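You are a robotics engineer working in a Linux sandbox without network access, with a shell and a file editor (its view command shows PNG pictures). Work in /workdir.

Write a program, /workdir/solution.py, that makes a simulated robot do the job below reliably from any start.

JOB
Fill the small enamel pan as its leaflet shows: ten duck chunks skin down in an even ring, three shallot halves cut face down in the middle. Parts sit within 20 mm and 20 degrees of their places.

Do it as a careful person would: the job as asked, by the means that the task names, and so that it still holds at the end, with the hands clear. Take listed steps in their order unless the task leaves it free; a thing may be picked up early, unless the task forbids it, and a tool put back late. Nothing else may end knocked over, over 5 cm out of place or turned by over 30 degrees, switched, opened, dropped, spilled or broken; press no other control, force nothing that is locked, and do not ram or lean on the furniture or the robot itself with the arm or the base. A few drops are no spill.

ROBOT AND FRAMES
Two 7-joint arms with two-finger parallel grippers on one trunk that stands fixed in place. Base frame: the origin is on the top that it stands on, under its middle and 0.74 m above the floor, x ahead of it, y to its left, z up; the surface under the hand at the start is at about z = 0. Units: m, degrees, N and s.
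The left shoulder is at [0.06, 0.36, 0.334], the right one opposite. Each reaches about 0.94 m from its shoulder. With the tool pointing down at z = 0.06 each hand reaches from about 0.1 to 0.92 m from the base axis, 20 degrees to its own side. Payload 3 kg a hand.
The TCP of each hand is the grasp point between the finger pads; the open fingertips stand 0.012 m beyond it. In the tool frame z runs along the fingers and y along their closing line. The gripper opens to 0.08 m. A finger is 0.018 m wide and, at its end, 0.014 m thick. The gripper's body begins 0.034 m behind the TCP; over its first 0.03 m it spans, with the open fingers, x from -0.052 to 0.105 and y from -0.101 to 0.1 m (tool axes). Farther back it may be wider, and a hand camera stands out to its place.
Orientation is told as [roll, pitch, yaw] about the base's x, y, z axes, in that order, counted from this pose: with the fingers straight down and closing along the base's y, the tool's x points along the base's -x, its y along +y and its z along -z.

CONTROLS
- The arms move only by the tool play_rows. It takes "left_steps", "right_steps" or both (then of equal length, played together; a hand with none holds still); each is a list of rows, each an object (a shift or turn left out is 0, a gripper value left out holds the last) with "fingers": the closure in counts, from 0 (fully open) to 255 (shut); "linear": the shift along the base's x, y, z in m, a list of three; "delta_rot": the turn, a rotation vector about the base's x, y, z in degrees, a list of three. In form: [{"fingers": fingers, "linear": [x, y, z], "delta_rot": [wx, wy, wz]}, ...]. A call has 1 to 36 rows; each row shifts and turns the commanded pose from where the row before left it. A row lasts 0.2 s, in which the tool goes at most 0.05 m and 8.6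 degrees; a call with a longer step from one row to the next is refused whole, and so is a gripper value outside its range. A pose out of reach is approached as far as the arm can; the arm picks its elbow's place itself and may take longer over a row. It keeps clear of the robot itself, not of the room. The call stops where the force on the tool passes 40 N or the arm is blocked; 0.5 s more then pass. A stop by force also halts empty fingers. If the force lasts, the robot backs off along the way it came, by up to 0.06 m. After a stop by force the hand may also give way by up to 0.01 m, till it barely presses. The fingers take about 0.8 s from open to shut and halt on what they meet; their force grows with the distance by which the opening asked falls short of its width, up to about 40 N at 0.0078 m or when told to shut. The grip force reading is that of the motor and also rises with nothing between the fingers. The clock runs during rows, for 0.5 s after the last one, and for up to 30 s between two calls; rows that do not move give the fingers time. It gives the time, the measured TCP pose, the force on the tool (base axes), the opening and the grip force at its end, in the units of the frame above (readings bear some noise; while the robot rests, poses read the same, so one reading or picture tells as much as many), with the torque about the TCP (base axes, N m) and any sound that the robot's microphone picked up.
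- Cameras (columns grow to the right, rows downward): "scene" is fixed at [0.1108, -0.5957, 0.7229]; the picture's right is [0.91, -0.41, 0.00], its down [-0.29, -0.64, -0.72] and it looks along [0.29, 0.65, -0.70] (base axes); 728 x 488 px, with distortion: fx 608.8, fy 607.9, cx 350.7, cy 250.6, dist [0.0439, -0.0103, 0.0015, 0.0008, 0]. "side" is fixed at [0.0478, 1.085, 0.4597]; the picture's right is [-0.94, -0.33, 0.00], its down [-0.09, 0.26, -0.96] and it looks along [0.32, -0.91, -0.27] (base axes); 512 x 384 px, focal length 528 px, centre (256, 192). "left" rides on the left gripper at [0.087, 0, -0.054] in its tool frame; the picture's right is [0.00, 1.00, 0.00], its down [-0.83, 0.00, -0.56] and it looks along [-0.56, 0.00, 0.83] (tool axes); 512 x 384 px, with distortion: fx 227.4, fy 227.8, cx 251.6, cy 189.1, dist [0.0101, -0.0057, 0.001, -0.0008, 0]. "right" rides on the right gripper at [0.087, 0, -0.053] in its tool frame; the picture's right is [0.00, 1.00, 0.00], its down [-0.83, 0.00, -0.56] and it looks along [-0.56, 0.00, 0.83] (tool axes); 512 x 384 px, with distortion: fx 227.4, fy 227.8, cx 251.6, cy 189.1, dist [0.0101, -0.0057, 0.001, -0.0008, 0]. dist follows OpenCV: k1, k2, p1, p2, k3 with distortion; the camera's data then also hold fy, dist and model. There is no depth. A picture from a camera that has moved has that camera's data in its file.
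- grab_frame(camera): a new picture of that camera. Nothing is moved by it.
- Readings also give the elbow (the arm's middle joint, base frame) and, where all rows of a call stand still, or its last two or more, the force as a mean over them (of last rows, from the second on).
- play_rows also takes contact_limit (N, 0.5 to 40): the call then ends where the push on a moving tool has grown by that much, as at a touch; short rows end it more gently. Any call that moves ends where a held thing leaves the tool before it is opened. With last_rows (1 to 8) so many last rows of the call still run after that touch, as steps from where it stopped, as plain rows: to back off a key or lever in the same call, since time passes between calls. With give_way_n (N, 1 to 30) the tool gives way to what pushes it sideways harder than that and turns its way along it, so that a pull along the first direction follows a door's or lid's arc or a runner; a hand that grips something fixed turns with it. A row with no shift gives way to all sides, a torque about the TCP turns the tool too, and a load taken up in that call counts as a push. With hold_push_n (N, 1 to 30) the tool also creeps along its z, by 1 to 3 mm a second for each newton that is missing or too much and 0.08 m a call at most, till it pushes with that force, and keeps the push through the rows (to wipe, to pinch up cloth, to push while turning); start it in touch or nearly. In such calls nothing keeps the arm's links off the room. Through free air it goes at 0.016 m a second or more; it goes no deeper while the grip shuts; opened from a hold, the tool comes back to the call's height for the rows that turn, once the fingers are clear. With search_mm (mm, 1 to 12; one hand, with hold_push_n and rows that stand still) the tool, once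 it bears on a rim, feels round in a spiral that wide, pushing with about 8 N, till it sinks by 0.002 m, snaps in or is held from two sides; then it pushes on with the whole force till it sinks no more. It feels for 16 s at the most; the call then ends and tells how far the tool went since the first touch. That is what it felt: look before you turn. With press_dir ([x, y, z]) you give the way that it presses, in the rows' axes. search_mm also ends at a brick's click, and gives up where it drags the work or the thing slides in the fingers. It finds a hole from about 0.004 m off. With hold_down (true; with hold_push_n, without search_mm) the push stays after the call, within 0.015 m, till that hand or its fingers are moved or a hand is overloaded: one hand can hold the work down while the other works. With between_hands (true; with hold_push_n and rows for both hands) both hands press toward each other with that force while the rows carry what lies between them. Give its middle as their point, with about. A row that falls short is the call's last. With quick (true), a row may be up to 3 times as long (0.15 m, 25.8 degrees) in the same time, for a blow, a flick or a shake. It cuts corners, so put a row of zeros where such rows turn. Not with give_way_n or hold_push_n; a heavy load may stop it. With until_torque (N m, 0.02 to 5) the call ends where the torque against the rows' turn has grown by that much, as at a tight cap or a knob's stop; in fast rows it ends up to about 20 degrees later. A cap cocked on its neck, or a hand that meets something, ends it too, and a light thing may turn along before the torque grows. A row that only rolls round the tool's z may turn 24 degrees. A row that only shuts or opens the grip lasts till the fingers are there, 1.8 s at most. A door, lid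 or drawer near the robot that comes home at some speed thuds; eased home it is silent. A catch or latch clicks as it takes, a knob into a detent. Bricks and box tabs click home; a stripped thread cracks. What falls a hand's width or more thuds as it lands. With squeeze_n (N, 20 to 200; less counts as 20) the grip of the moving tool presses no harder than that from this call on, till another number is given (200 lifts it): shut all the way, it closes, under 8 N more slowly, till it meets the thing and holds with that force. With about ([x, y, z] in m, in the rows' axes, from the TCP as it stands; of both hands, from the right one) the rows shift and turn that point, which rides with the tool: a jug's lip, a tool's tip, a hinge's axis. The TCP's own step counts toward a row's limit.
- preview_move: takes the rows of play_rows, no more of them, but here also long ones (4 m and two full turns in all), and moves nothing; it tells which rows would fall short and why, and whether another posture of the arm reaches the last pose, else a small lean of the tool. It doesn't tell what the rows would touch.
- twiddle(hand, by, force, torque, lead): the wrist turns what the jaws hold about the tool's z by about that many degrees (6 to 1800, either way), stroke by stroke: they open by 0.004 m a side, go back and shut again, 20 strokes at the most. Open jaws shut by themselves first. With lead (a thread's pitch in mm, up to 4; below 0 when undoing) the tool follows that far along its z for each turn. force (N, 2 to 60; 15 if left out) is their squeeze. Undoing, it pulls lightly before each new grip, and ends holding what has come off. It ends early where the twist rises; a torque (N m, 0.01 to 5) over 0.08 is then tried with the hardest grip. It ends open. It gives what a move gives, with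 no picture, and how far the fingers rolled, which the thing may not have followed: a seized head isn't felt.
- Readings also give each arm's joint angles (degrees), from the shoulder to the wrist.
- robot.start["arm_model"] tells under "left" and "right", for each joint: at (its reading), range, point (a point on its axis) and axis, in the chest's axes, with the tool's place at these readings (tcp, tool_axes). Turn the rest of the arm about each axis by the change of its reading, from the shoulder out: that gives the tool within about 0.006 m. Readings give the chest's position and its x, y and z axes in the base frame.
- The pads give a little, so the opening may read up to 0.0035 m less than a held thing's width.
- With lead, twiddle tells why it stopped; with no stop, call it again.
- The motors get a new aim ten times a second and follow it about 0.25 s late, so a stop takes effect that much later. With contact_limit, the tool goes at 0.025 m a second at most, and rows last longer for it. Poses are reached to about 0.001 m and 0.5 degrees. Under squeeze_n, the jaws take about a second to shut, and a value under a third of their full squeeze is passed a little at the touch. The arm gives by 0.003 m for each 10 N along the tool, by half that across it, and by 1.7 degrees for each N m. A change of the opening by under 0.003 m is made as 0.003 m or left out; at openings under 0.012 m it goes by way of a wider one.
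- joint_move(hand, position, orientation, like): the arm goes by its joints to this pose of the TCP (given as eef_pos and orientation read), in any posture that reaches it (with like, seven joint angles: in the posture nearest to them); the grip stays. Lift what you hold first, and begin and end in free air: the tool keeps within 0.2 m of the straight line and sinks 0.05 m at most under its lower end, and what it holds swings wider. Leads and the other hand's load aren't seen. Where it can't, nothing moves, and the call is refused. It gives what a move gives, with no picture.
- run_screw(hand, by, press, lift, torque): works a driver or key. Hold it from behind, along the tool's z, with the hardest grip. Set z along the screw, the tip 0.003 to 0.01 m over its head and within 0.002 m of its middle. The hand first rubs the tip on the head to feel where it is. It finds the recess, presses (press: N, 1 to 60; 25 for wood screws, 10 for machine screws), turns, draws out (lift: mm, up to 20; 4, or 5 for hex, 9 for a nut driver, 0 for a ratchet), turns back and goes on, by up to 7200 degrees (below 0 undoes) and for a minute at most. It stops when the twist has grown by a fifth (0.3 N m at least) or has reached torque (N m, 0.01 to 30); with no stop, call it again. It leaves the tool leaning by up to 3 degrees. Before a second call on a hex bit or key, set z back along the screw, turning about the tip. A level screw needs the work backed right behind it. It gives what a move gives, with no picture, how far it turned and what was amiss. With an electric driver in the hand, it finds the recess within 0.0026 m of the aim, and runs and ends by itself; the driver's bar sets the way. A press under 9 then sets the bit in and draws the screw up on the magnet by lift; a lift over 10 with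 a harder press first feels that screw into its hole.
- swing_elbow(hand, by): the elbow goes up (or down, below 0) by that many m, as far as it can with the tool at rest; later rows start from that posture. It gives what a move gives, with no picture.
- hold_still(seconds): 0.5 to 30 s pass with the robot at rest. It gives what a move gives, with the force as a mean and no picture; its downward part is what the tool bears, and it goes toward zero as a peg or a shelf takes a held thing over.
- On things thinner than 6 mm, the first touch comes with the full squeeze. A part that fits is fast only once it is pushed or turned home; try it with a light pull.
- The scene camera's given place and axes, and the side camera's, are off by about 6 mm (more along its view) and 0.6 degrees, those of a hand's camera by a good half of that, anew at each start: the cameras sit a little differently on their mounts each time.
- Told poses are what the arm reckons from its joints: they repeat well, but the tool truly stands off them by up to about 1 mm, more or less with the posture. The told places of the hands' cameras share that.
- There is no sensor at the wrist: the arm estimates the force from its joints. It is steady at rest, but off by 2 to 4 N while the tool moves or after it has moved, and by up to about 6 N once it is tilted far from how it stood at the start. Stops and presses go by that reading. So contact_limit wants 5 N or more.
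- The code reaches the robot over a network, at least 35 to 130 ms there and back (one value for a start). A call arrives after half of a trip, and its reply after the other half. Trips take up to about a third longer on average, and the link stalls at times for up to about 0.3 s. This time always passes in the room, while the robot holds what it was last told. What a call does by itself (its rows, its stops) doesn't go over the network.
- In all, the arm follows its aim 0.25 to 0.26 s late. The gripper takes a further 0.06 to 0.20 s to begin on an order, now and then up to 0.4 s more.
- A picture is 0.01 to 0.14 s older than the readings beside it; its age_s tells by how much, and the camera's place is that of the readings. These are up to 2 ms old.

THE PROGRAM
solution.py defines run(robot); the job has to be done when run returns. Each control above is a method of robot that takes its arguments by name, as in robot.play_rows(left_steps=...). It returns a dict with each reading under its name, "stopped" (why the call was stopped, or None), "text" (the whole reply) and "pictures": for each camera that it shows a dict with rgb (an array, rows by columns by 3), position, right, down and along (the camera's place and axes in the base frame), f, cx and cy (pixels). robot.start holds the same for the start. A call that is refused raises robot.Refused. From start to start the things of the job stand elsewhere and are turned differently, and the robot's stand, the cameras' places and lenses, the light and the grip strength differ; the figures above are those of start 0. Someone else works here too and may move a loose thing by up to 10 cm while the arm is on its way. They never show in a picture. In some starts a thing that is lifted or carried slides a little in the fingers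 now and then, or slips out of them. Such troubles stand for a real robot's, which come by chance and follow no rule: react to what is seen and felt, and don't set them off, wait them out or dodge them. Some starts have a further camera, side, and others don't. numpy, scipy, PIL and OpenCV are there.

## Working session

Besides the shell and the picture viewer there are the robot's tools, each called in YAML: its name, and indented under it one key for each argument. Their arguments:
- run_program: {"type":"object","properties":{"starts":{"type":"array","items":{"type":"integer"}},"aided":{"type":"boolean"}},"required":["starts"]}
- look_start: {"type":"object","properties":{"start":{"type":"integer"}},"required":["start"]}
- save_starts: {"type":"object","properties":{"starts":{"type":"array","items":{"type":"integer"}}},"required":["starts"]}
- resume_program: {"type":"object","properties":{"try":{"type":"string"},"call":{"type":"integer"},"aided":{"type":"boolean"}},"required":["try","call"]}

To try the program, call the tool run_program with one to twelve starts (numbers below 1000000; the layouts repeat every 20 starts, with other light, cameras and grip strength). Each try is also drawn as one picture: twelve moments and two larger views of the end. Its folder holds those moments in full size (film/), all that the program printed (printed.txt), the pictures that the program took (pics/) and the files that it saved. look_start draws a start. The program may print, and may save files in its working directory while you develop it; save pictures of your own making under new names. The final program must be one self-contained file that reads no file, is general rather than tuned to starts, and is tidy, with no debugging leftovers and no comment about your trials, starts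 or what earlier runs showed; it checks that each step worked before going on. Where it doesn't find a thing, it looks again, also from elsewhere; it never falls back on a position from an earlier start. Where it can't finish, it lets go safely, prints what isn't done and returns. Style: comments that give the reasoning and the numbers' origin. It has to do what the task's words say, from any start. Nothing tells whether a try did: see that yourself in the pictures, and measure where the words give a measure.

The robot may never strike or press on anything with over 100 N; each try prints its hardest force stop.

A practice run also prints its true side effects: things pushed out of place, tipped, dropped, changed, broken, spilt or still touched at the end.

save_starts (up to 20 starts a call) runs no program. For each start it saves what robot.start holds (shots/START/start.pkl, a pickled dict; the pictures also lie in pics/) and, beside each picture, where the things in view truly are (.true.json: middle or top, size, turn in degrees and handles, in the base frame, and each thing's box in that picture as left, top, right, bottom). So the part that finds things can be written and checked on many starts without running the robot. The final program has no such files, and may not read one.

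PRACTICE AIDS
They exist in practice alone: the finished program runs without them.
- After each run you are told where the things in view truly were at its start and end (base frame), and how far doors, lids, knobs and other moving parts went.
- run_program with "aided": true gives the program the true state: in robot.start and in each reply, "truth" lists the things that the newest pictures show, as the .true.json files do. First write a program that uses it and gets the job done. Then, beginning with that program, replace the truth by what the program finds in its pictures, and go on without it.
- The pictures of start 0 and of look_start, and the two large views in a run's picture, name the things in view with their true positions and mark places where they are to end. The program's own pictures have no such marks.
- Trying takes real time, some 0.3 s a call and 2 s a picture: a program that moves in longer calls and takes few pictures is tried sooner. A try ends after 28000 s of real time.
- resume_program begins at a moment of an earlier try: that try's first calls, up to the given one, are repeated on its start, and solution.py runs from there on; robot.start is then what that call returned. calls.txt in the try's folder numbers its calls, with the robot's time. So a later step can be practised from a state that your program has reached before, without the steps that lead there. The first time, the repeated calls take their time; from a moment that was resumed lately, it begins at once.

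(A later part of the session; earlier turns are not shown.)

View /tmp/m.png

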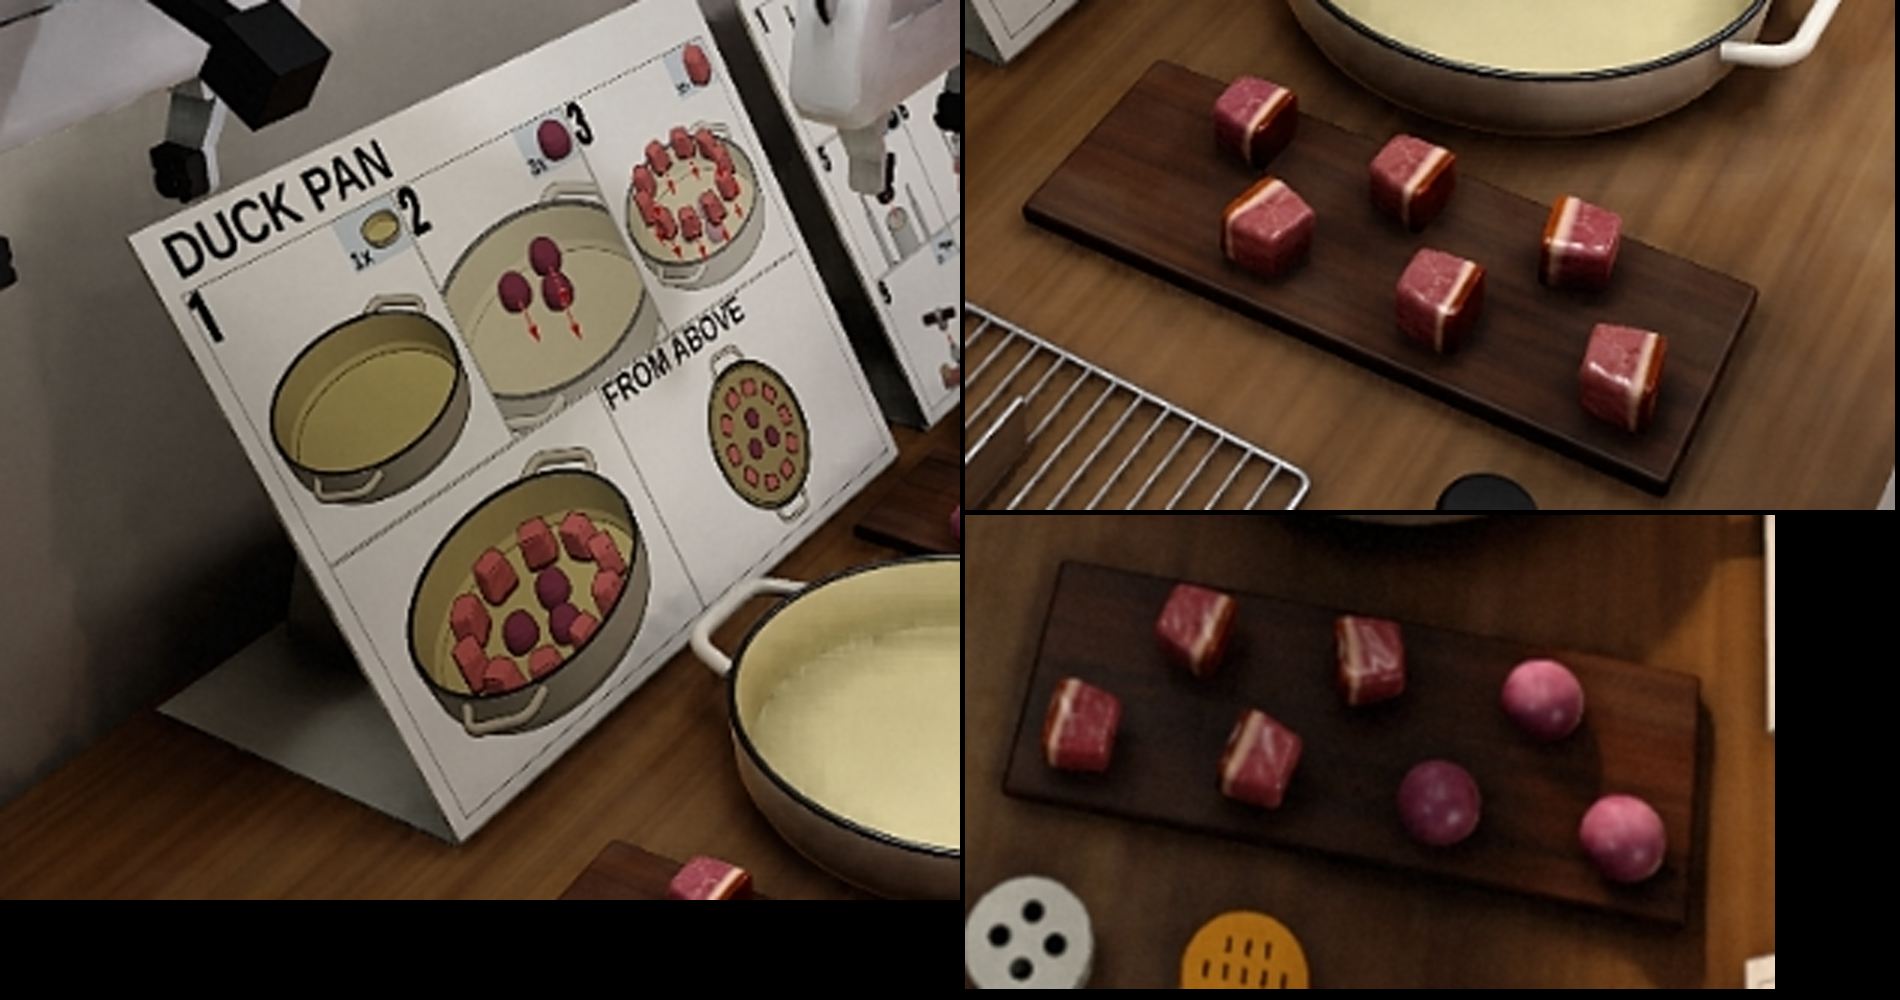

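```bash
mkdir -p /workdir/dev; cd /workdir; cat > dev/plib.py <<'E'
import numpy as np, pickle, cv2, time
from scipy.spatial.transform import Rotation as Rot
R0=np.diag([-1.,1,-1])
def Rm(rpy): return Rot.from_euler('xyz',rpy,degrees=True).as_matrix()@R0
class P:
    def __init__(s,robot):
        s.r=robot; s.last=robot.start; s.n=0
    def pose(s,h): return np.array(s.last[h+'_eef_pos']),Rm(s.last[h+'_orientation'])
    def go(s,h,p,rpy=None,fingers=None,step=0.03,**kw):
        p0,Ra=s.pose(h)
        Rb=Ra if rpy is None else Rm(rpy)
        d=np.array(p)-p0; w=np.degrees(Rot.from_matrix(Rb@Ra.T).as_rotvec())
        n=int(max(1,np.ceil(np.linalg.norm(d)/step),np.ceil(np.linalg.norm(w)/7)))
        row={'linear':list(d/n),'delta_rot':list(w/n)}
        if fingers is not None: row['fingers']=fingers
        t=time.time()
        s.last=s.r.play_rows(**{h+'_steps':[row]*n},**kw)
        print(h,'->',np.round(p,4),rpy,'|',s.last[h+'_eef_pos'],s.last[h+'_orientation'],s.last[h+'_ft_force'],s.last[h+'_width'],s.last['stopped'],list(s.last.get('pictures',{})),round(time.time()-t,2))
        return s.last
    def grip(s,h,f,**kw):
        s.last=s.r.play_rows(**{h+'_steps':[{'fingers':f}]},**kw)
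        print(h,'grip',f,s.last[h+'_width'],s.last[h+'_finger_force'],s.last['stopped'])
    def pic(s,c,name):
        t=time.time()
        o=s.r.grab_frame(camera=c)
        d=dict(o['pictures'][c]); d['rd']={k:v for k,v in s.last.items() if k not in('pictures',)}; d['truth']=o.get('truth')
        pickle.dump(d,open(f'{name}.pkl','wb'))
        print('pic',name,list(o),round(time.time()-t,2))
        return d
E
cat dev/plib.py > solution.py; cat >> solution.py <<'E'
def run(robot):
    p=P(robot)
    o=p.go('left',[0.40,0.25,0.28],[0,0,0])
    print(o['text']); print({k:v for k,v in o.items() if k not in('text','pictures')})
    p.go('right',[0.45,-0.03,0.25],[0,0,0])
    p.go('right',[0.50,-0.03,0.14],[0,-10,0]); p.pic('right','a0')
    p.go('right',[0.52,-0.01,0.10],[0,-10,0]); p.pic('right','a1')
    p.go('right',[0.53,-0.01,0.09],[0,-25,0]); p.pic('right','a2')
    p.go('right',[0.45,0.03,0.18],[0,-25,0]); p.pic('right','a3')
    p.go('right',[0.40,-0.21,0.2],[0,0,0]); p.pic('right','a4')
    p.go('right',[0.32,-0.21,0.10],[0,0,0]); p.pic('right','a5')
    p.go('right',[0.33,-0.21,0.15],[0,34,0]); p.pic('right','a6')
    p.go('right',[0.36,-0.05,0.15],[0,0,0]); p.pic('right','a7');p.pic('scene','a8');p.pic('side','a9')
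    p.go('right',[0.36,-0.25,0.25],[0,0,0])
    p.go('left',[0.33,0.2,0.15],[0,20,0]); p.pic('left','b0')
    p.go('left',[0.30,0.2,0.08],[0,0,0]); p.pic('left','b1');p.pic('scene','b2');p.pic('side','b3')
E
```

```text
(no output)
```

run_program:
  starts: [0]
  aided: true

```text
start 0: the program ran to its end; ended at 24 s after 27 calls; force stops 0; side effects: none; picture: runs/003_start0/film.png
truly, at the start (base frame, m): small enamel pan middle [0.357, 0.002, 0.022], turned -88.0 degrees; smoked duck chunk middle [0.252, 0.226, 0.022], turned 100.0 degrees; smoked duck chunk middle [0.29, 0.175, 0.022], turned -80.0 degrees; smoked duck chunk middle [0.326, 0.228, 0.022], turned 92.0 degrees; smoked duck chunk middle [0.364, 0.177, 0.022], turned 86.0 degrees; smoked duck chunk middle [0.4, 0.23, 0.022], turned -101.0 degrees; smoked duck chunk middle [0.438, 0.179, 0.022], turned 88.0 degrees; smoked duck chunk middle [0.251, -0.241, 0.022], turned 89.0 degrees; smoked duck chunk middle [0.287, -0.188, 0.022], turned -102.0 degrees; smoked duck chunk middle [0.325, -0.24, 0.022], turned 78.0 degrees; smoked duck chunk middle [0.361, -0.187, 0.022], turned 105.0 degrees; halved shallot middle [0.399, -0.238, 0.02], turned 91.0 degrees; halved shallot middle [0.435, -0.185, 0.02], turned 141.0 degrees; halved shallot middle [0.467, -0.255, 0.02], turned 128.0 degrees; duck pan leaflet middle [0.633, 0.087, 0.133], turned -91.0 degrees; narrow walnut board middle [0.363, 0.203, 0.005], turned -88.0 degrees
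truly, at the end (base frame, m): small enamel pan middle [0.357, 0.002, 0.022], turned -88.0 degrees; smoked duck chunk middle [0.252, 0.226, 0.022], turned 100.0 degrees; smoked duck chunk middle [0.29, 0.175, 0.022], turned -80.0 degrees; smoked duck chunk middle [0.326, 0.228, 0.022], turned 92.0 degrees; smoked duck chunk middle [0.364, 0.177, 0.022], turned 86.0 degrees; smoked duck chunk middle [0.4, 0.23, 0.022], turned -101.0 degrees; smoked duck chunk middle [0.438, 0.179, 0.022], turned 88.0 degrees; smoked duck chunk middle [0.251, -0.241, 0.022], turned 89.0 degrees; smoked duck chunk middle [0.287, -0.188, 0.022], turned -102.0 degrees; smoked duck chunk middle [0.325, -0.24, 0.022], turned 78.0 degrees; smoked duck chunk middle [0.361, -0.187, 0.022], turned 105.0 degrees; halved shallot middle [0.399, -0.238, 0.02], turned 91.0 degrees; halved shallot middle [0.435, -0.185, 0.02], turned 141.0 degrees; halved shallot middle [0.467, -0.255, 0.02], turned 128.0 degrees; narrow walnut board middle [0.363, 0.203, 0.005], turned -88.0 degrees; lid knob middle [0.233, 0.298, 0.014], turned 90.0 degrees
ilt': 0, 'foot_top_z': [0.0, 0.01]}, {'name': 'wire smoker grid', 'centre': [0.397, 0.362, 0.015], 'size': [0.127, 0.197, 0.03], 'yaw': -90.0, 'tilt': 0, 'foot_top_z': [0.0, 0.03]}]}
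right -> [ 0.45 -0.03  0.25] [0, 0, 0] | [0.4492, -0.0296, 0.2501] [-0.1, 0.0, -0.1] [0.7, 0.1, 1.4] 0.0801 None [] 0.55
right -> [ 0.5  -0.03  0.14] [0, -10, 0] | [0.5, -0.03, 0.1398] [0.2, -10.0, 0.1] [0.8, -0.8, -0.3] 0.0801 None [] 0.42
pic a0 ['stopped', 'text', 'taken', 'truth', 'pictures'] 0.54
right -> [ 0.52 -0.01  0.1 ] [0, -10, 0] | [0.5206, -0.0104, 0.1001] [0.2, -9.9, 0.1] [0.8, -0.7, 1.9] 0.0801 None [] 0.29
pic a1 ['stopped', 'text', 'taken', 'truth', 'pictures'] 0.3
right -> [ 0.53 -0.01  0.09] [0, -25, 0] | [0.5296, -0.0098, 0.0898] [-0.2, -24.9, -0.2] [0.2, -0.5, -0.7] 0.0801 None [] 0.33
pic a2 ['stopped', 'text', 'taken', 'truth', 'pictures'] 0.29
right -> [0.45 0.03 0.18] [0, -25, 0] | [0.4502, 0.029, 0.1797] [0.0, -25.2, -0.2] [0.5, -3.0, -0.2] 0.0801 None [] 0.41
pic a3 ['stopped', 'text', 'taken', 'truth', 'pictures'] 0.29
right -> [ 0.4  -0.21  0.2 ] [0, 0, 0] | [0.3996, -0.2093, 0.2001] [0.3, 0.1, 0.5] [0.5, -0.6, 0.9] 0.0801 None [] 0.73
pic a4 ['stopped', 'text', 'taken', 'truth', 'pictures'] 0.49
right -> [ 0.32 -0.21  0.1 ] [0, 0, 0] | [0.3198, -0.2107, 0.1005] [-0.2, -0.4, -0.1] [1.6, -0.5, 1.5] 0.0801 None [] 0.47
pic a5 ['stopped', 'text', 'taken', 'truth', 'pictures'] 0.34
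right -> [ 0.33 -0.21  0.15] [0, 34, 0] | [0.3301, -0.2094, 0.1504] [-0.1, 34.1, 0.1] [0.2, -0.7, -0.9] 0.0801 None [] 0.4
pic a6 ['stopped', 'text', 'taken', 'truth', 'pictures'] 0.33
right -> [ 0.36 -0.05  0.15] [0, 0, 0] | [0.3602, -0.0499, 0.1497] [-0.2, 0.4, -0.2] [0.4, -0.6, 0.2] 0.0801 None [] 0.5
pic a7 ['stopped', 'text', 'taken', 'truth', 'pictures'] 0.53
pic a8 ['stopped', 'text', 'taken', 'truth', 'pictures'] 0.47
pic a9 ['stopped', 'text', 'taken', 'truth', 'pictures'] 0.35
right -> [ 0.36 -0.25  0.25] [0, 0, 0] | [0.3603, -0.25, 0.2494] [0.6, -0.3, 0.1] [-0.1, 1.2, 0.0] 0.0801 None [] 0.57
left -> [0.33 0.2  0.15] [0, 20, 0] | [0.3299, 0.199, 0.1505] [0.3, 19.9, 0.2] [-0.8, -0.5, 2.2] 0.0801 None [] 0.45
pic b0 ['stopped', 'text', 'taken', 'truth', 'pictures'] 0.36
left -> [0.3  0.2  0.08] [0, 0, 0] | [0.2998, 0.2015, 0.0792] [-0.2, 0.0, 0.0] [0.2, 2.2, 1.6] 0.0801 None [] 0.76
pic b1 ['stopped', 'text', 'taken', 'truth', 'pictures'] 0.54
pic b2 ['stopped', 'text', 'taken', 'truth', 'pictures'] 0.45
pic b3 ['stopped', 'text', 'taken', 'truth', 'pictures'] 0.25
```

```bash
cd /workdir; ls -R runs/003_start0 | head -80; head -c 2500 runs/003_start0/printed.txt; cat runs/003_start0/calls.txt | head
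```

```text
runs/003_start0:
a0.pkl
a1.pkl
a2.pkl
a3.pkl
a4.pkl
a5.pkl
a6.pkl
a7.pkl
a8.pkl
a9.pkl
b0.pkl
b1.pkl
b2.pkl
b3.pkl
calls.txt
film
film.png
pics
printed.txt
solution.py

runs/003_start0/film:
00_0s.png
01_6s.png
02_6s.png
03_12s.png
04_17s.png
05_17s.png
06_17s.png
07_17s.png
08_24s.png
09_24s.png
10_24s.png
11_24s.png

runs/003_start0/pics:
000_left.json
000_left.png
000_right.json
000_right.png
000_scene.json
000_scene.png
000_side.json
000_side.png
005_right.json
005_right.png
007_right.json
007_right.png
009_right.json
009_right.png
011_right.json
011_right.png
014_right.json
014_right.png
016_right.json
016_right.png
018_right.json
018_right.png
021_right.json
021_right.png
022_scene.json
022_scene.png
023_side.json
023_side.png
026_left.json
026_left.png
029_left.json
029_left.png
030_scene.json
030_scene.png
031_side.json
031_side.png
left -> [0.4  0.25 0.28] [0, 0, 0] | [0.3994, 0.2495, 0.2803] [0.0, -0.2, 0.0] [1.3, 0.7, -0.1] 0.0801 None [] 0.47
t: 1.8
left_eef_pos: [0.3994, 0.2495, 0.2803]
left_orientation: [0.0, -0.2, 0.0]
left_ft_force: [1.3, 0.7, -0.1]
left_ft_torque: [-0.14, 0.19, 0.03]
left_width: 0.0801
left_finger_force: 0.1
left_joint angles: [12.8, -30.7, 5.3, 156.9, 3.3, 53.6, 15.4]
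left_elbow: [-0.0298, 0.3732, 0.648]
right_eef_pos: [0.5266, -0.218, 0.32]
right_orientation: [0.1, 0.1, 0.0]
right_ft_force: [1.1, -0.7, -0.6]
right_ft_torque: [0.11, 0.15, 0.07]
right_width: 0.0801
right_finger_force: 0.1
right_joint angles: [11.5, -9.4, 5.2, 131.1, 1.2, 58.3, 16.1]
right_elbow: [0.087, -0.3471, 0.6591]
left joints allow a turn about the tool's z of: [270.0, -140.0]
chest position: [-0.0, 0.0, 0.3339]
chest axes: [[1.0, 0.0, 0.0], [0.0, 1.0, 0.0], [0.0, 0.0, 1.0]]
{'stopped': None, 't': 1.8, 'left_eef_pos': [0.3994, 0.2495, 0.2803], 'left_orientation': [0.0, -0.2, 0.0], 'left_ft_force': [1.3, 0.7, -0.1], 'left_ft_torque': [-0.14, 0.19, 0.03], 'left_width': 0.0801, 'left_finger_force': 0.1, 'left_joint angles': [12.8, -30.7, 5.3, 156.9, 3.3, 53.6, 15.4], 'left_elbow': [-0.0298, 0.3732, 0.648], 'right_eef_pos': [0.5266, -0.218, 0.32], 'right_orientation': [0.1, 0.1, 0.0], 'right_ft_force': [1.1, -0.7, -0.6], 'right_ft_torque': [0.11, 0.15, 0.07], 'right_width': 0.0801, 'right_finger_force': 0.1, 'right_joint angles': [11.5, -9.4, 5.2, 131.1, 1.2, 58.3, 16.1], 'right_elbow': [0.087, -0.3471, 0.6591], "left joints allow a turn about the tool's z of": [270.0, -140.0], 'chest position': [-0.0, 0.0, 0.3339], 'chest axes': [[1.0, 0.0, 0.0], [0.0, 1.0, 0.0], [0.0, 0.0, 1.0]], 'truth': [{'name': 'small enamel pan', 'centre': [0.357, 0.002, 0.022], 'size': [0.238, 0.296, 0.044], 'yaw': -88.0, 'tilt': 0, 'foot_top_z': [0.0, 0.045], 'handles': [[0.216, -0.003, 0.038], [0.497, 0.007, 0.038]]}, {'name': 'smoked duck chunk', 'centre': [0.252, 0.226, 0.022], 'size': [0.032, 0.024, 0.026], 'yaw': 100.0, 'tilt': 90, 'foot_top_z': [0.01, 0.034]}, {'name': 'smoked duck chunk', 'centre': [0.29, 0.175, 0.022], 'size': [0.032, 0.024, 0.026], 'yaw': -80.0, 'tilt': 90, 'foot_top_z':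 [0.01, 0.034]}, {'name': 'smoked duck chunk', 'centre': [0.326, 0.228, 0.022], 'size': [0.032, 0.024, 0.026], 'yaw': 92.0, 'tilt': 90, 'foot_top_z': [0.01, 0.034]}, {'name': 'smoked duck chunk', 'centre': [0.364, 0.177, 0.022], 'size': [0.032, 0.024, 0.026], 'yaw': 86.0, 'tilt': 90, 'foot_top_z': [0.01, 0.034]}, {'name': '1 1.8 s play_rows
2 3.9 s play_rows
3 5.6 s play_rows
4 5.6 s grab_frame
5 6.6 s play_rows
6 6.6 s grab_frame
7 7.8 s play_rows
8 7.8 s grab_frame
9 9.4 s play_rows
10 9.5 s grab_frame
```

View /workdir/runs/003_start0/film.png

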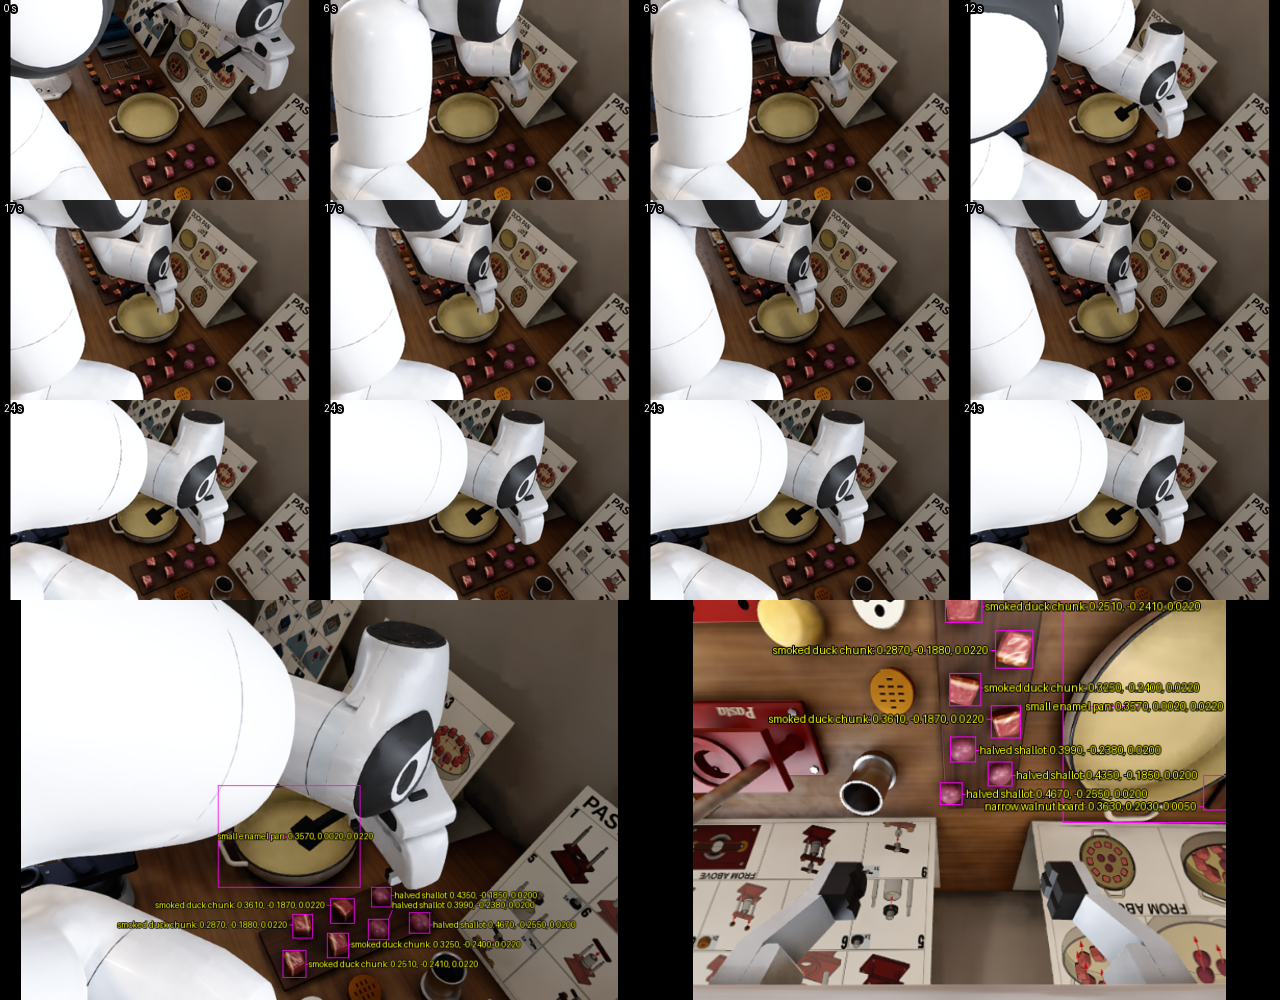

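```bash
cd /workdir; cat > dev/mont.py <<'E'
import sys,pickle,cv2,numpy as np
def load(f):
    if f.endswith('.pkl'): return pickle.load(open(f,'rb'))['rgb'][:,:,::-1].copy()
    return cv2.imread(f)
def mont(ims,cols,out='/tmp/m.png',sc=1):
    ims=[cv2.resize(i,None,fx=sc,fy=sc,interpolation=cv2.INTER_CUBIC if sc>1 else cv2.INTER_AREA) for i in ims]
    h=max(i.shape[0] for i in ims);w=max(i.shape[1] for i in ims)
    rows=-(-len(ims)//cols)
    o=np.zeros((rows*h,cols*w,3),np.uint8)
    for k,i in enumerate(ims): o[k//cols*h:k//cols*h+i.shape[0],k%cols*w:k%cols*w+i.shape[1]]=i
    cv2.imwrite(out,o)
if __name__=='__main__':
    mont([load(f) for f in sys.argv[3:]],int(sys.argv[1]),sc=float(sys.argv[2]))
E
cd runs/003_start0; python3 ../../dev/mont.py 3 1.25 a0.pkl a1.pkl a2.pkl a3.pkl a4.pkl a5.pkl a6.pkl a7.pkl b1.pkl
```

```text
(no output)
```

View /tmp/m.png

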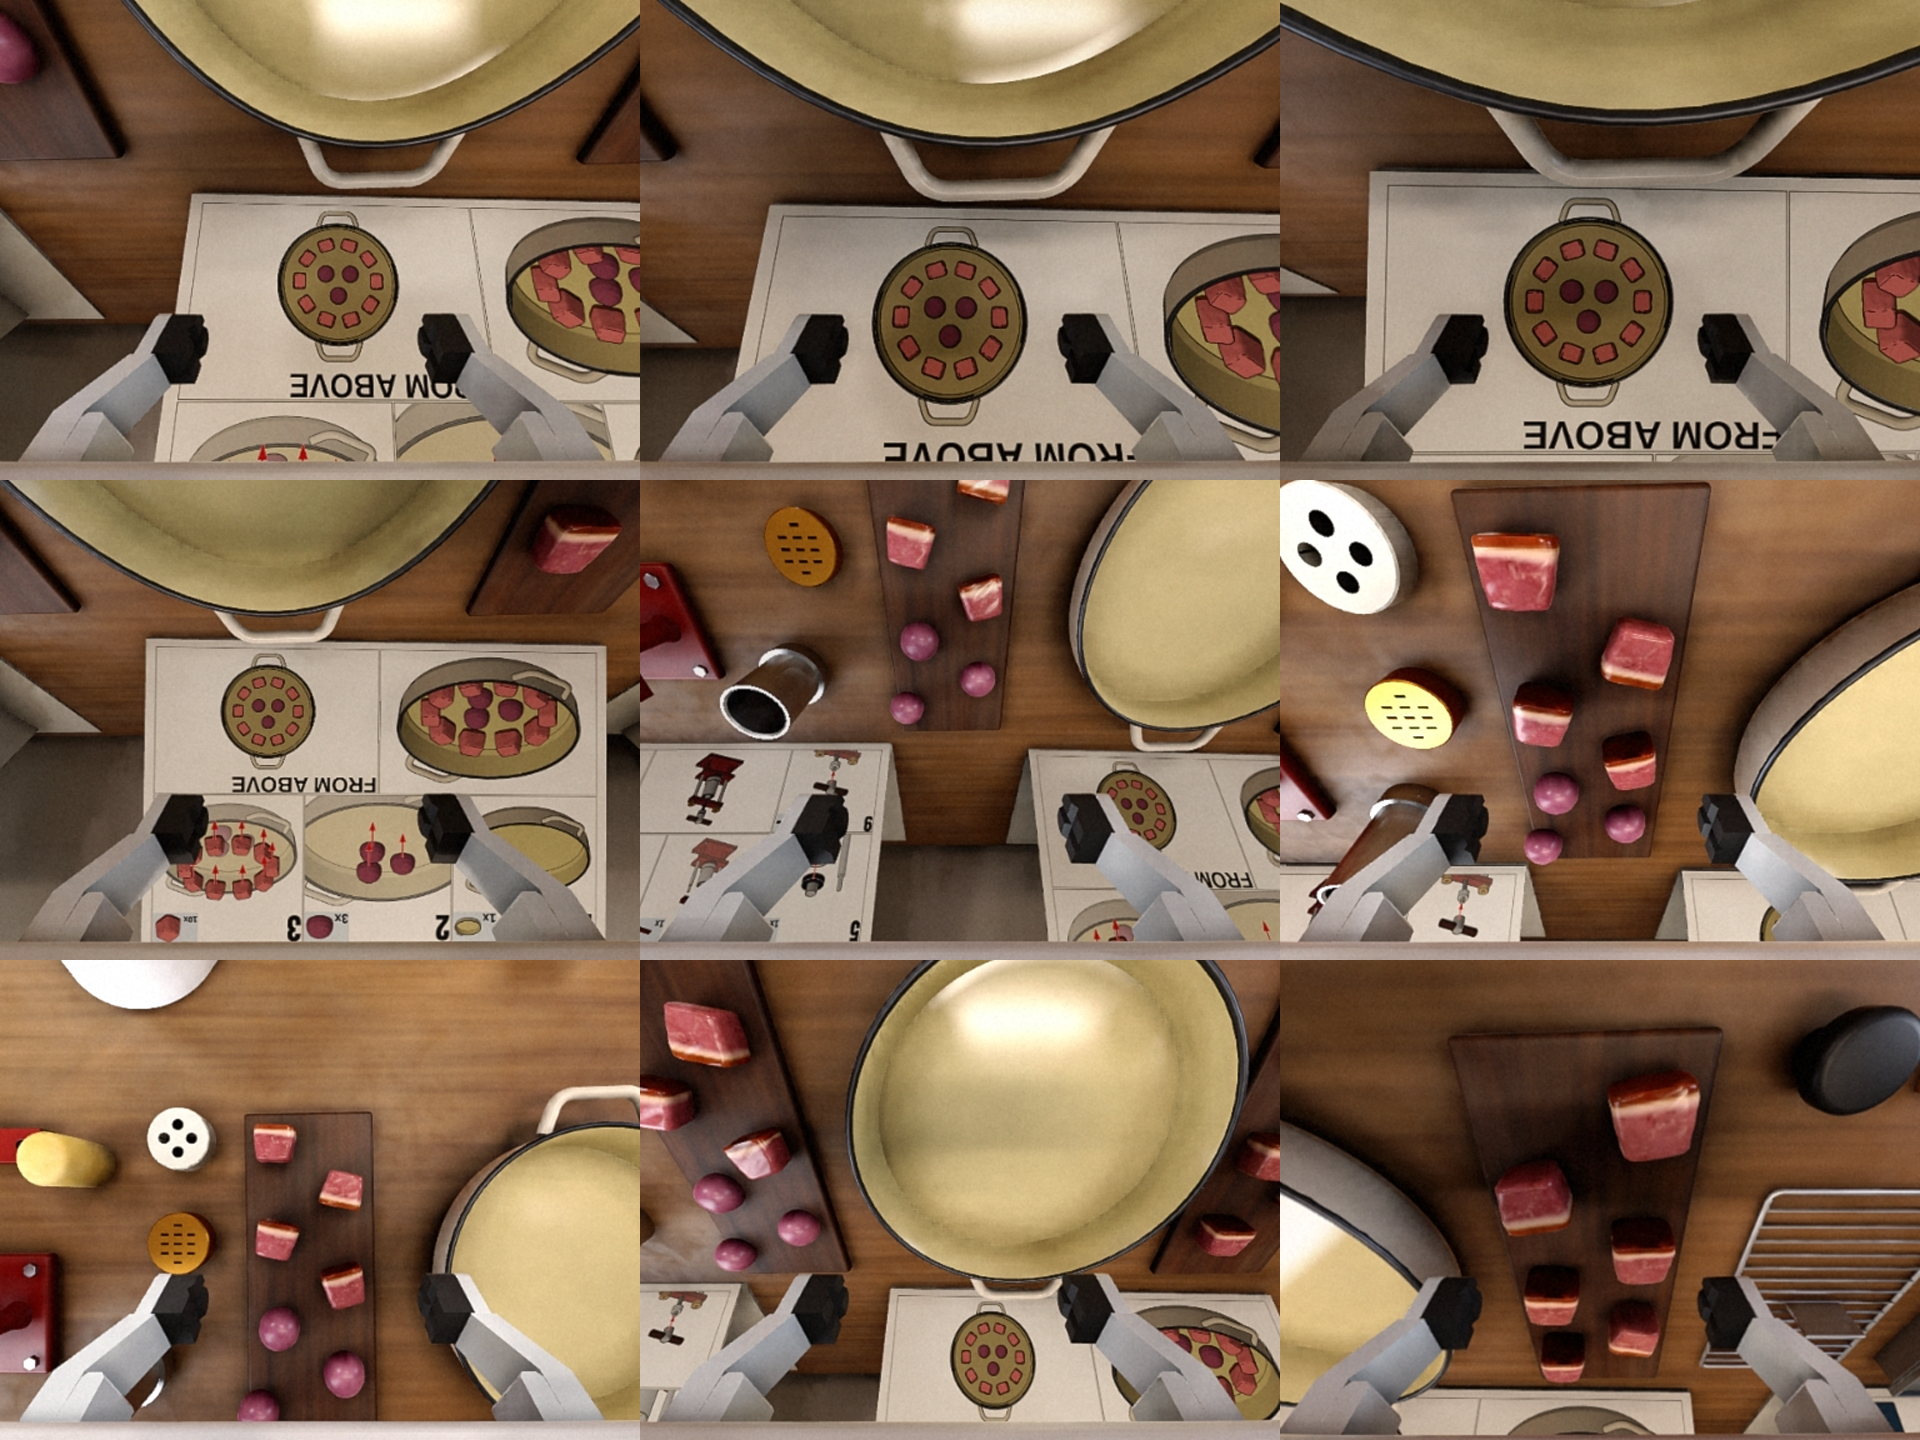

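```bash
cd /workdir; cat > /tmp/a.py <<'E'
import pickle,cv2,numpy as np,sys
sys.path.insert(0,'dev')
from mont import *
from scipy.optimize import minimize
def proj(c,X):
    d=X-c['position']; z=d@c['along']; x=d@c['right']/z; y=d@c['down']/z
    k1,k2,p1,p2,_=c['dist']; r=x*x+y*y; g=1+k1*r+k2*r*r
    return np.stack([c['f']*(x*g+2*p1*x*y+p2*(r+2*x*x))+c['cx'],c['fy']*(y*g+p1*(r+2*y*y)+2*p2*x*y)+c['cy']],-1)
cs=[pickle.load(open(f'runs/003_start0/a{i}.pkl','rb')) for i in (0,1,2,3,7)]
def rect(c,q,res=0.0002,half=0.07,cy=-0.017,cs_=0.065):
    x0,lean,yaw=q
    u=np.array([np.sin(yaw),-np.cos(yaw),0]); n=np.array([np.cos(yaw),np.sin(yaw),0]); v=n*np.sin(lean)+np.array([0,0,np.cos(lean)])
    g=np.arange(-half,half,res)
    X=np.array([x0,cy,0])+g[None,:,None]*u+(cs_-g[:,None,None])*v
    m=proj(c,X).astype(np.float32)
    return cv2.remap(c['rgb'],m[...,0],m[...,1],cv2.INTER_CUBIC)
def cost(q,b):
    ims=[cv2.GaussianBlur(rect(c,q*[0.01,0.1,0.1],0.0005,0.045)[...,1].astype(np.float32),(0,0),b) for c in cs]
    ims=[(i-i.mean())/i.std() for i in ims]
    return np.var(ims,0).mean()
q=np.array([53.7,5.2,-0.17])
for b in (8,3,1): q=minimize(cost,q,args=(b,),method='Nelder-Mead').x; print(q,cost(q,b))
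q=q*[0.01,0.1,0.1]; print(q[0],np.degrees(q[1:]))
im=rect(cs[2],q,0.00015)
cv2.imwrite('/tmp/m.png',im[...,::-1])
r,g,b=[im[...,i].astype(float) for i in range(3)]
m=cv2.morphologyEx((r>1.6*g).astype(np.uint8),cv2.MORPH_OPEN,np.ones((7,7)))
n,l,st,ce=cv2.connectedComponentsWithStats(m)
ok=[i for i in range(1,n) if 1000<st[i,4]<6000]
c0=ce[ok].mean(0)
for i in ok: d=ce[i]-c0; print(st[i,4],np.hypot(*d).round(1),np.degrees(np.arctan2(-d[0],-d[1])).round(1),cv2.minAreaRect(np.argwhere(l==i)[:,::-1].astype(np.float32))[1:])
print(c0)
gr=im.mean(2)
for a in range(0,360,45):
    rr=np.arange(200,340); p=gr[(c0[1]+rr*np.sin(np.radians(a))).astype(int),(c0[0]+rr*np.cos(np.radians(a))).astype(int)]
    print(a,rr[np.argmax(np.gradient(cv2.GaussianBlur(p[None],(0,0),2)[0]))],rr[np.argmin(p)])
E
python3 /tmp/a.py
```

```text
[53.8903732   4.46707303 -0.17430072] 0.010799731
[53.81939868  4.58031662 -0.17439893] 0.020697836
[53.79312038  4.60693758 -0.17912855] 0.04544187
0.5379312037565446 [26.39580801 -1.02633101]
4313 214.1 20.9 ((60.3012809753418, 77.47134399414062), 74.05460357666016)
4380 203.2 -9.6 ((78.73332214355469, 60.630409240722656), 16.699243545532227)
4384 214.4 50.5 ((60.490692138671875, 77.57353210449219), 37.30394744873047)
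4466 184.2 -42.0 ((77.10331726074219, 62.958465576171875), 56.30992889404297)
4847 100.6 12.0 ((77.0, 77.0), 90.0)
4575 162.4 -78.0 ((60.99999237060547, 78.99998474121094), 0.0)
4495 203.4 80.8 ((77.0, 62.0), 90.0)
4945 78.7 89.6 ((77.0, 79.0), 90.0)
4992 36.8 -89.8 ((77.0, 79.0), 90.0)
4596 144.6 -119.6 ((62.75197982788086, 78.85309600830078), 36.38435363769531)
4538 182.0 113.4 ((78.16167449951172, 63.13177490234375), 53.84181594848633)
4571 157.6 150.9 ((79.37316131591797, 62.61309051513672), 18.43494987487793)
4630 141.9 -165.5 ((63.44902801513672, 79.6237564086914), 72.89727020263672)
1219 500.6 -147.1 ((7.0, 177.0), 90.0)
[458.75525867 509.60866992]
0 262 246
45 248 243
90 252 237
135 274 267
180 302 292
225 314 307
270 308 294
315 286 280
```

View /tmp/m.png

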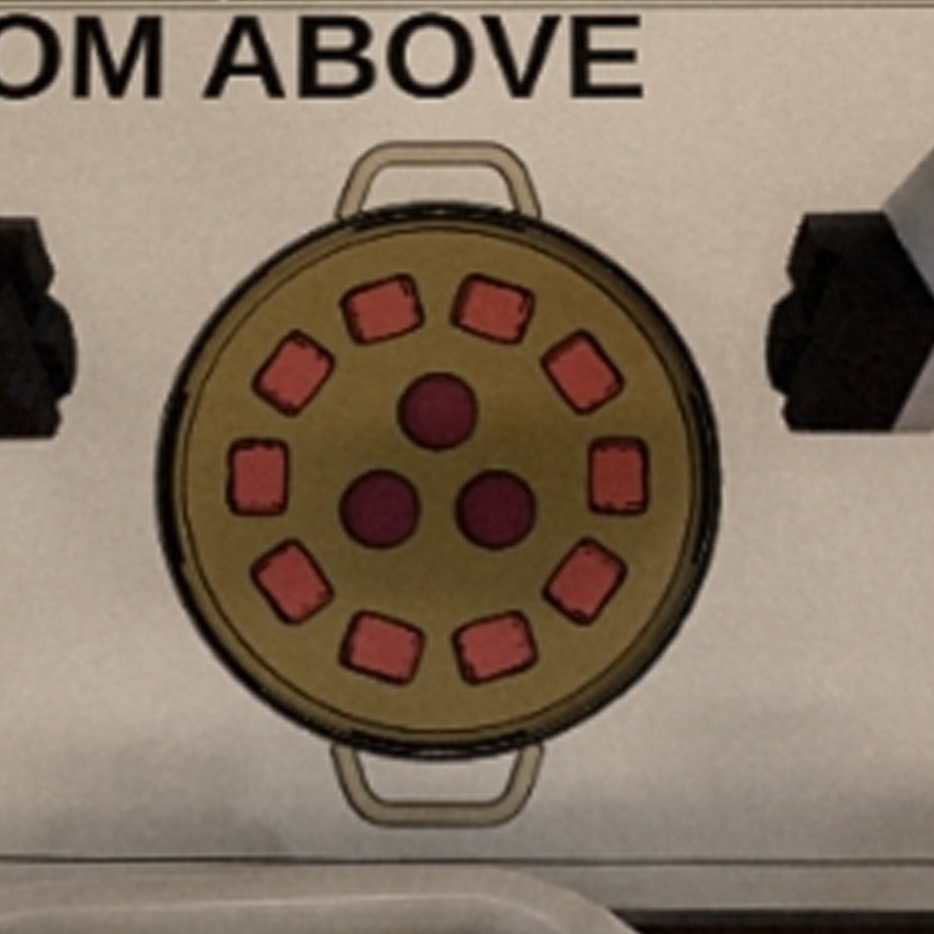

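```bash
cd /workdir; cat dev/plib.py > solution.py; cat >> solution.py <<'E'
def run(robot):
    p=P(robot)
    # left hand hangs over the middle, right camera looks at it from the side and the front
    p.go('right',[0.40,-0.30,0.30],[0,0,0])
    p.go('left',[0.40,0.10,0.28],[0,0,0])
    p.go('right',[0.40,-0.12,0.30],[0,0,90]); 
    p.go('right',[0.40,-0.12,0.30],[0,-56,90]); p.pic('right','a0')
    p.go('left',[0.40,0.05,0.28],[0,0,-90]);p.pic('right','a1')
    p.go('left',[0.40,0.0,0.28],[0,0,-90],fingers=160);p.pic('right','a2')
    p.go('left',[0.40,0.05,0.28],[0,0,-90],fingers=0)
    p.go('left',[0.40,0.05,0.28],[0,0,0],fingers=0);p.pic('right','a3')
    p.go('left',[0.40,0.3,0.3],[0,0,0])
    p.go('right',[0.35,-0.2,0.30],[0,0,0])
    p.go('right',[0.25,-0.05,0.25],[0,34,0]);p.pic('right','a4')
    p.go('right',[0.3,-0.25,0.25],[0,34,0]);p.pic('right','a5')
    p.go('right',[0.35,-0.3,0.3],[0,0,0])
    p.go('left',[0.3,0.25,0.25],[0,34,0]);p.pic('left','a6')
    for f in (0,50,100,150,200,230,255):
        p.grip('left',f); p.pic('left','g%d'%f)
    for rpy,pos in (([0,60,0],[0.15,0.15,0.05]),([0,60,-90],[0.13,0.1,0.05]),([0,60,0],[0.3,0.2,0.05]),([0,60,180],[0.45,0.2,0.05]),([0,60,90],[0.3,0.2,0.05])):
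        p0,Ra=p.pose('left'); w=np.degrees(Rot.from_matrix(Rm(rpy)@Ra.T).as_rotvec())
        o=robot.preview_move(left_steps=[{'linear':list(np.array(pos)-p0),'delta_rot':list(w)}])
        print(rpy,pos,{k:v for k,v in o.items() if k!='truth'})
E
```

```text
(no output)
```

run_program:
  starts: [0]

```text
start 0: the program ran to its end; ended at 39 s after 40 calls; force stops 0; side effects: none; picture: runs/004_start0/film.png
truly, at the start (base frame, m): small enamel pan middle [0.357, 0.002, 0.022], turned -88.0 degrees; smoked duck chunk middle [0.252, 0.226, 0.022], turned 100.0 degrees; smoked duck chunk middle [0.29, 0.175, 0.022], turned -80.0 degrees; smoked duck chunk middle [0.326, 0.228, 0.022], turned 92.0 degrees; smoked duck chunk middle [0.364, 0.177, 0.022], turned 86.0 degrees; smoked duck chunk middle [0.4, 0.23, 0.022], turned -101.0 degrees; smoked duck chunk middle [0.438, 0.179, 0.022], turned 88.0 degrees; smoked duck chunk middle [0.251, -0.241, 0.022], turned 89.0 degrees; smoked duck chunk middle [0.287, -0.188, 0.022], turned -102.0 degrees; smoked duck chunk middle [0.325, -0.24, 0.022], turned 78.0 degrees; smoked duck chunk middle [0.361, -0.187, 0.022], turned 105.0 degrees; halved shallot middle [0.399, -0.238, 0.02], turned 91.0 degrees; halved shallot middle [0.435, -0.185, 0.02], turned 141.0 degrees; halved shallot middle [0.467, -0.255, 0.02], turned 128.0 degrees; duck pan leaflet middle [0.633, 0.087, 0.133], turned -91.0 degrees; narrow walnut board middle [0.363, 0.203, 0.005], turned -88.0 degrees
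truly, at the end (base frame, m): small enamel pan middle [0.357, 0.002, 0.022], turned -88.0 degrees; smoked duck chunk middle [0.252, 0.226, 0.022], turned 100.0 degrees; smoked duck chunk middle [0.29, 0.175, 0.022], turned -80.0 degrees; smoked duck chunk middle [0.326, 0.228, 0.022], turned 92.0 degrees; smoked duck chunk middle [0.364, 0.177, 0.022], turned 86.0 degrees; smoked duck chunk middle [0.4, 0.23, 0.022], turned -101.0 degrees; smoked duck chunk middle [0.438, 0.179, 0.022], turned 88.0 degrees; smoked duck chunk middle [0.251, -0.241, 0.022], turned 89.0 degrees; smoked duck chunk middle [0.287, -0.188, 0.022], turned -102.0 degrees; smoked duck chunk middle [0.325, -0.24, 0.022], turned 78.0 degrees; smoked duck chunk middle [0.361, -0.187, 0.022], turned 105.0 degrees; halved shallot middle [0.399, -0.238, 0.02], turned 91.0 degrees; halved shallot middle [0.435, -0.185, 0.02], turned 141.0 degrees; halved shallot middle [0.467, -0.255, 0.02], turned 128.0 degrees; lid knob middle [0.233, 0.298, 0.014], turned 90.0 degrees; narrow walnut board middle [0.363, 0.203, 0.005], turned -88.0 degrees
 [0.3995, 0.0002, 0.2798] [0.2, 0.2, -89.9] [1.1, -1.0, 0.5] 0.0302 None [] 0.35
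pic a2 ['stopped', 'text', 'taken', 'pictures'] 0.31
left -> [0.4  0.05 0.28] [0, 0, -90] | [0.4002, 0.0498, 0.2808] [0.1, -0.3, -89.9] [4.8, 1.7, 1.5] 0.0801 None [] 0.24
left -> [0.4  0.05 0.28] [0, 0, 0] | [0.4003, 0.0496, 0.2793] [0.0, 0.0, 0.1] [2.6, 0.6, 0.2] 0.0801 None [] 0.73
pic a3 ['stopped', 'text', 'taken', 'pictures'] 0.5
left -> [0.4 0.3 0.3] [0, 0, 0] | [0.4, 0.3006, 0.2993] [-0.2, 0.0, -0.2] [1.3, 0.9, 0.6] 0.0801 None [] 0.57
right -> [ 0.35 -0.2   0.3 ] [0, 0, 0] | [0.35, -0.1998, 0.2998] [-0.2, -0.1, -0.2] [-0.8, -1.8, 0.4] 0.0801 None [] 0.81
right -> [ 0.25 -0.05  0.25] [0, 34, 0] | [0.2493, -0.0495, 0.2496] [0.4, 34.2, 0.3] [1.9, -1.7, 1.0] 0.0801 None [] 0.7
pic a4 ['stopped', 'text', 'taken', 'pictures'] 0.37
right -> [ 0.3  -0.25  0.25] [0, 34, 0] | [0.2996, -0.2505, 0.2506] [0.4, 33.9, 0.0] [-0.4, 0.9, 0.6] 0.0801 None [] 0.48
pic a5 ['stopped', 'text', 'taken', 'pictures'] 0.37
right -> [ 0.35 -0.3   0.3 ] [0, 0, 0] | [0.3505, -0.2994, 0.3] [-0.5, 0.0, 0.0] [0.1, 0.2, 0.6] 0.0801 None [] 0.41
left -> [0.3  0.25 0.25] [0, 34, 0] | [0.2999, 0.2503, 0.2503] [-0.2, 33.9, -0.3] [1.7, 0.2, 0.8] 0.0801 None [] 0.53
pic a6 ['stopped', 'text', 'taken', 'pictures'] 0.33
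left grip 0 0.0801 0.0 None
pic g0 ['stopped', 'text', 'taken', 'pictures'] 0.3
left grip 50 0.064 0.1 None
pic g50 ['stopped', 'text', 'taken', 'pictures'] 0.29
left grip 100 0.0489 0.0 None
pic g100 ['stopped', 'text', 'taken', 'pictures'] 0.28
left grip 150 0.033 0.0 None
pic g150 ['stopped', 'text', 'taken', 'pictures'] 0.43
left grip 200 0.0169 0.1 None
pic g200 ['stopped', 'text', 'taken', 'pictures'] 0.29
left grip 230 0.0081 0.0 None
pic g230 ['stopped', 'text', 'taken', 'pictures'] 0.29
left grip 255 0.0 30.6 None
pic g255 ['stopped', 'text', 'taken', 'pictures'] 0.3
[0, 60, 0] [0.15, 0.15, 0.05] {'stopped': None, 'text': 'every row is in reach', 'every row is in reach': '', 'pictures': {}}
[0, 60, -90] [0.13, 0.1, 0.05] {'stopped': None, 'text': 'every row is in reach', 'every row is in reach': '', 'pictures': {}}
[0, 60, 0] [0.3, 0.2, 0.05] {'stopped': None, 'text': 'every row is in reach', 'every row is in reach': '', 'pictures': {}}
[0, 60, 180] [0.45, 0.2, 0.05] {'stopped': None, 'text': 'every row is in reach', 'every row is in reach': '', 'pictures': {}}
[0, 60, 90] [0.3, 0.2, 0.05] {'stopped': None, 'text': 'every row is in reach', 'every row is in reach': '', 'pictures': {}}
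```

```bash
cd /workdir/runs/004_start0; head -8 printed.txt; python3 ../../dev/mont.py 3 1.25 a0.pkl a1.pkl a2.pkl a3.pkl a4.pkl a5.pkl a6.pkl g150.pkl g255.pkl
```

```text
right -> [ 0.4 -0.3  0.3] [0, 0, 0] | [0.3997, -0.3005, 0.2994] [0.2, -0.1, -0.1] [1.0, -0.7, 1.0] 0.0801 None [] 0.44
left -> [0.4  0.1  0.28] [0, 0, 0] | [0.3994, 0.1, 0.2799] [0.1, -0.1, 0.1] [0.6, 1.4, 0.6] 0.0801 None [] 0.45
right -> [ 0.4  -0.12  0.3 ] [0, 0, 90] | [0.3993, -0.1206, 0.3001] [-0.1, 0.0, 90.2] [0.2, -1.8, 1.5] 0.0801 None [] 0.7
right -> [ 0.4  -0.12  0.3 ] [0, -56, 90] | [0.4004, -0.12, 0.3001] [0.3, -56.3, 89.8] [-3.0, -1.3, 1.7] 0.0801 None [] 0.76
pic a0 ['stopped', 'text', 'taken', 'pictures'] 0.39
left -> [0.4  0.05 0.28] [0, 0, -90] | [0.4, 0.0494, 0.28] [-0.3, -0.1, -90.0] [1.4, 0.3, 0.6] 0.0801 None [] 0.71
pic a1 ['stopped', 'text', 'taken', 'pictures'] 0.47
left -> [0.4  0.   0.28] [0, 0, -90] | [0.3995, 0.0002, 0.2798] [0.2, 0.2, -89.9] [1.1, -1.0, 0.5] 0.0302 None [] 0.35
```

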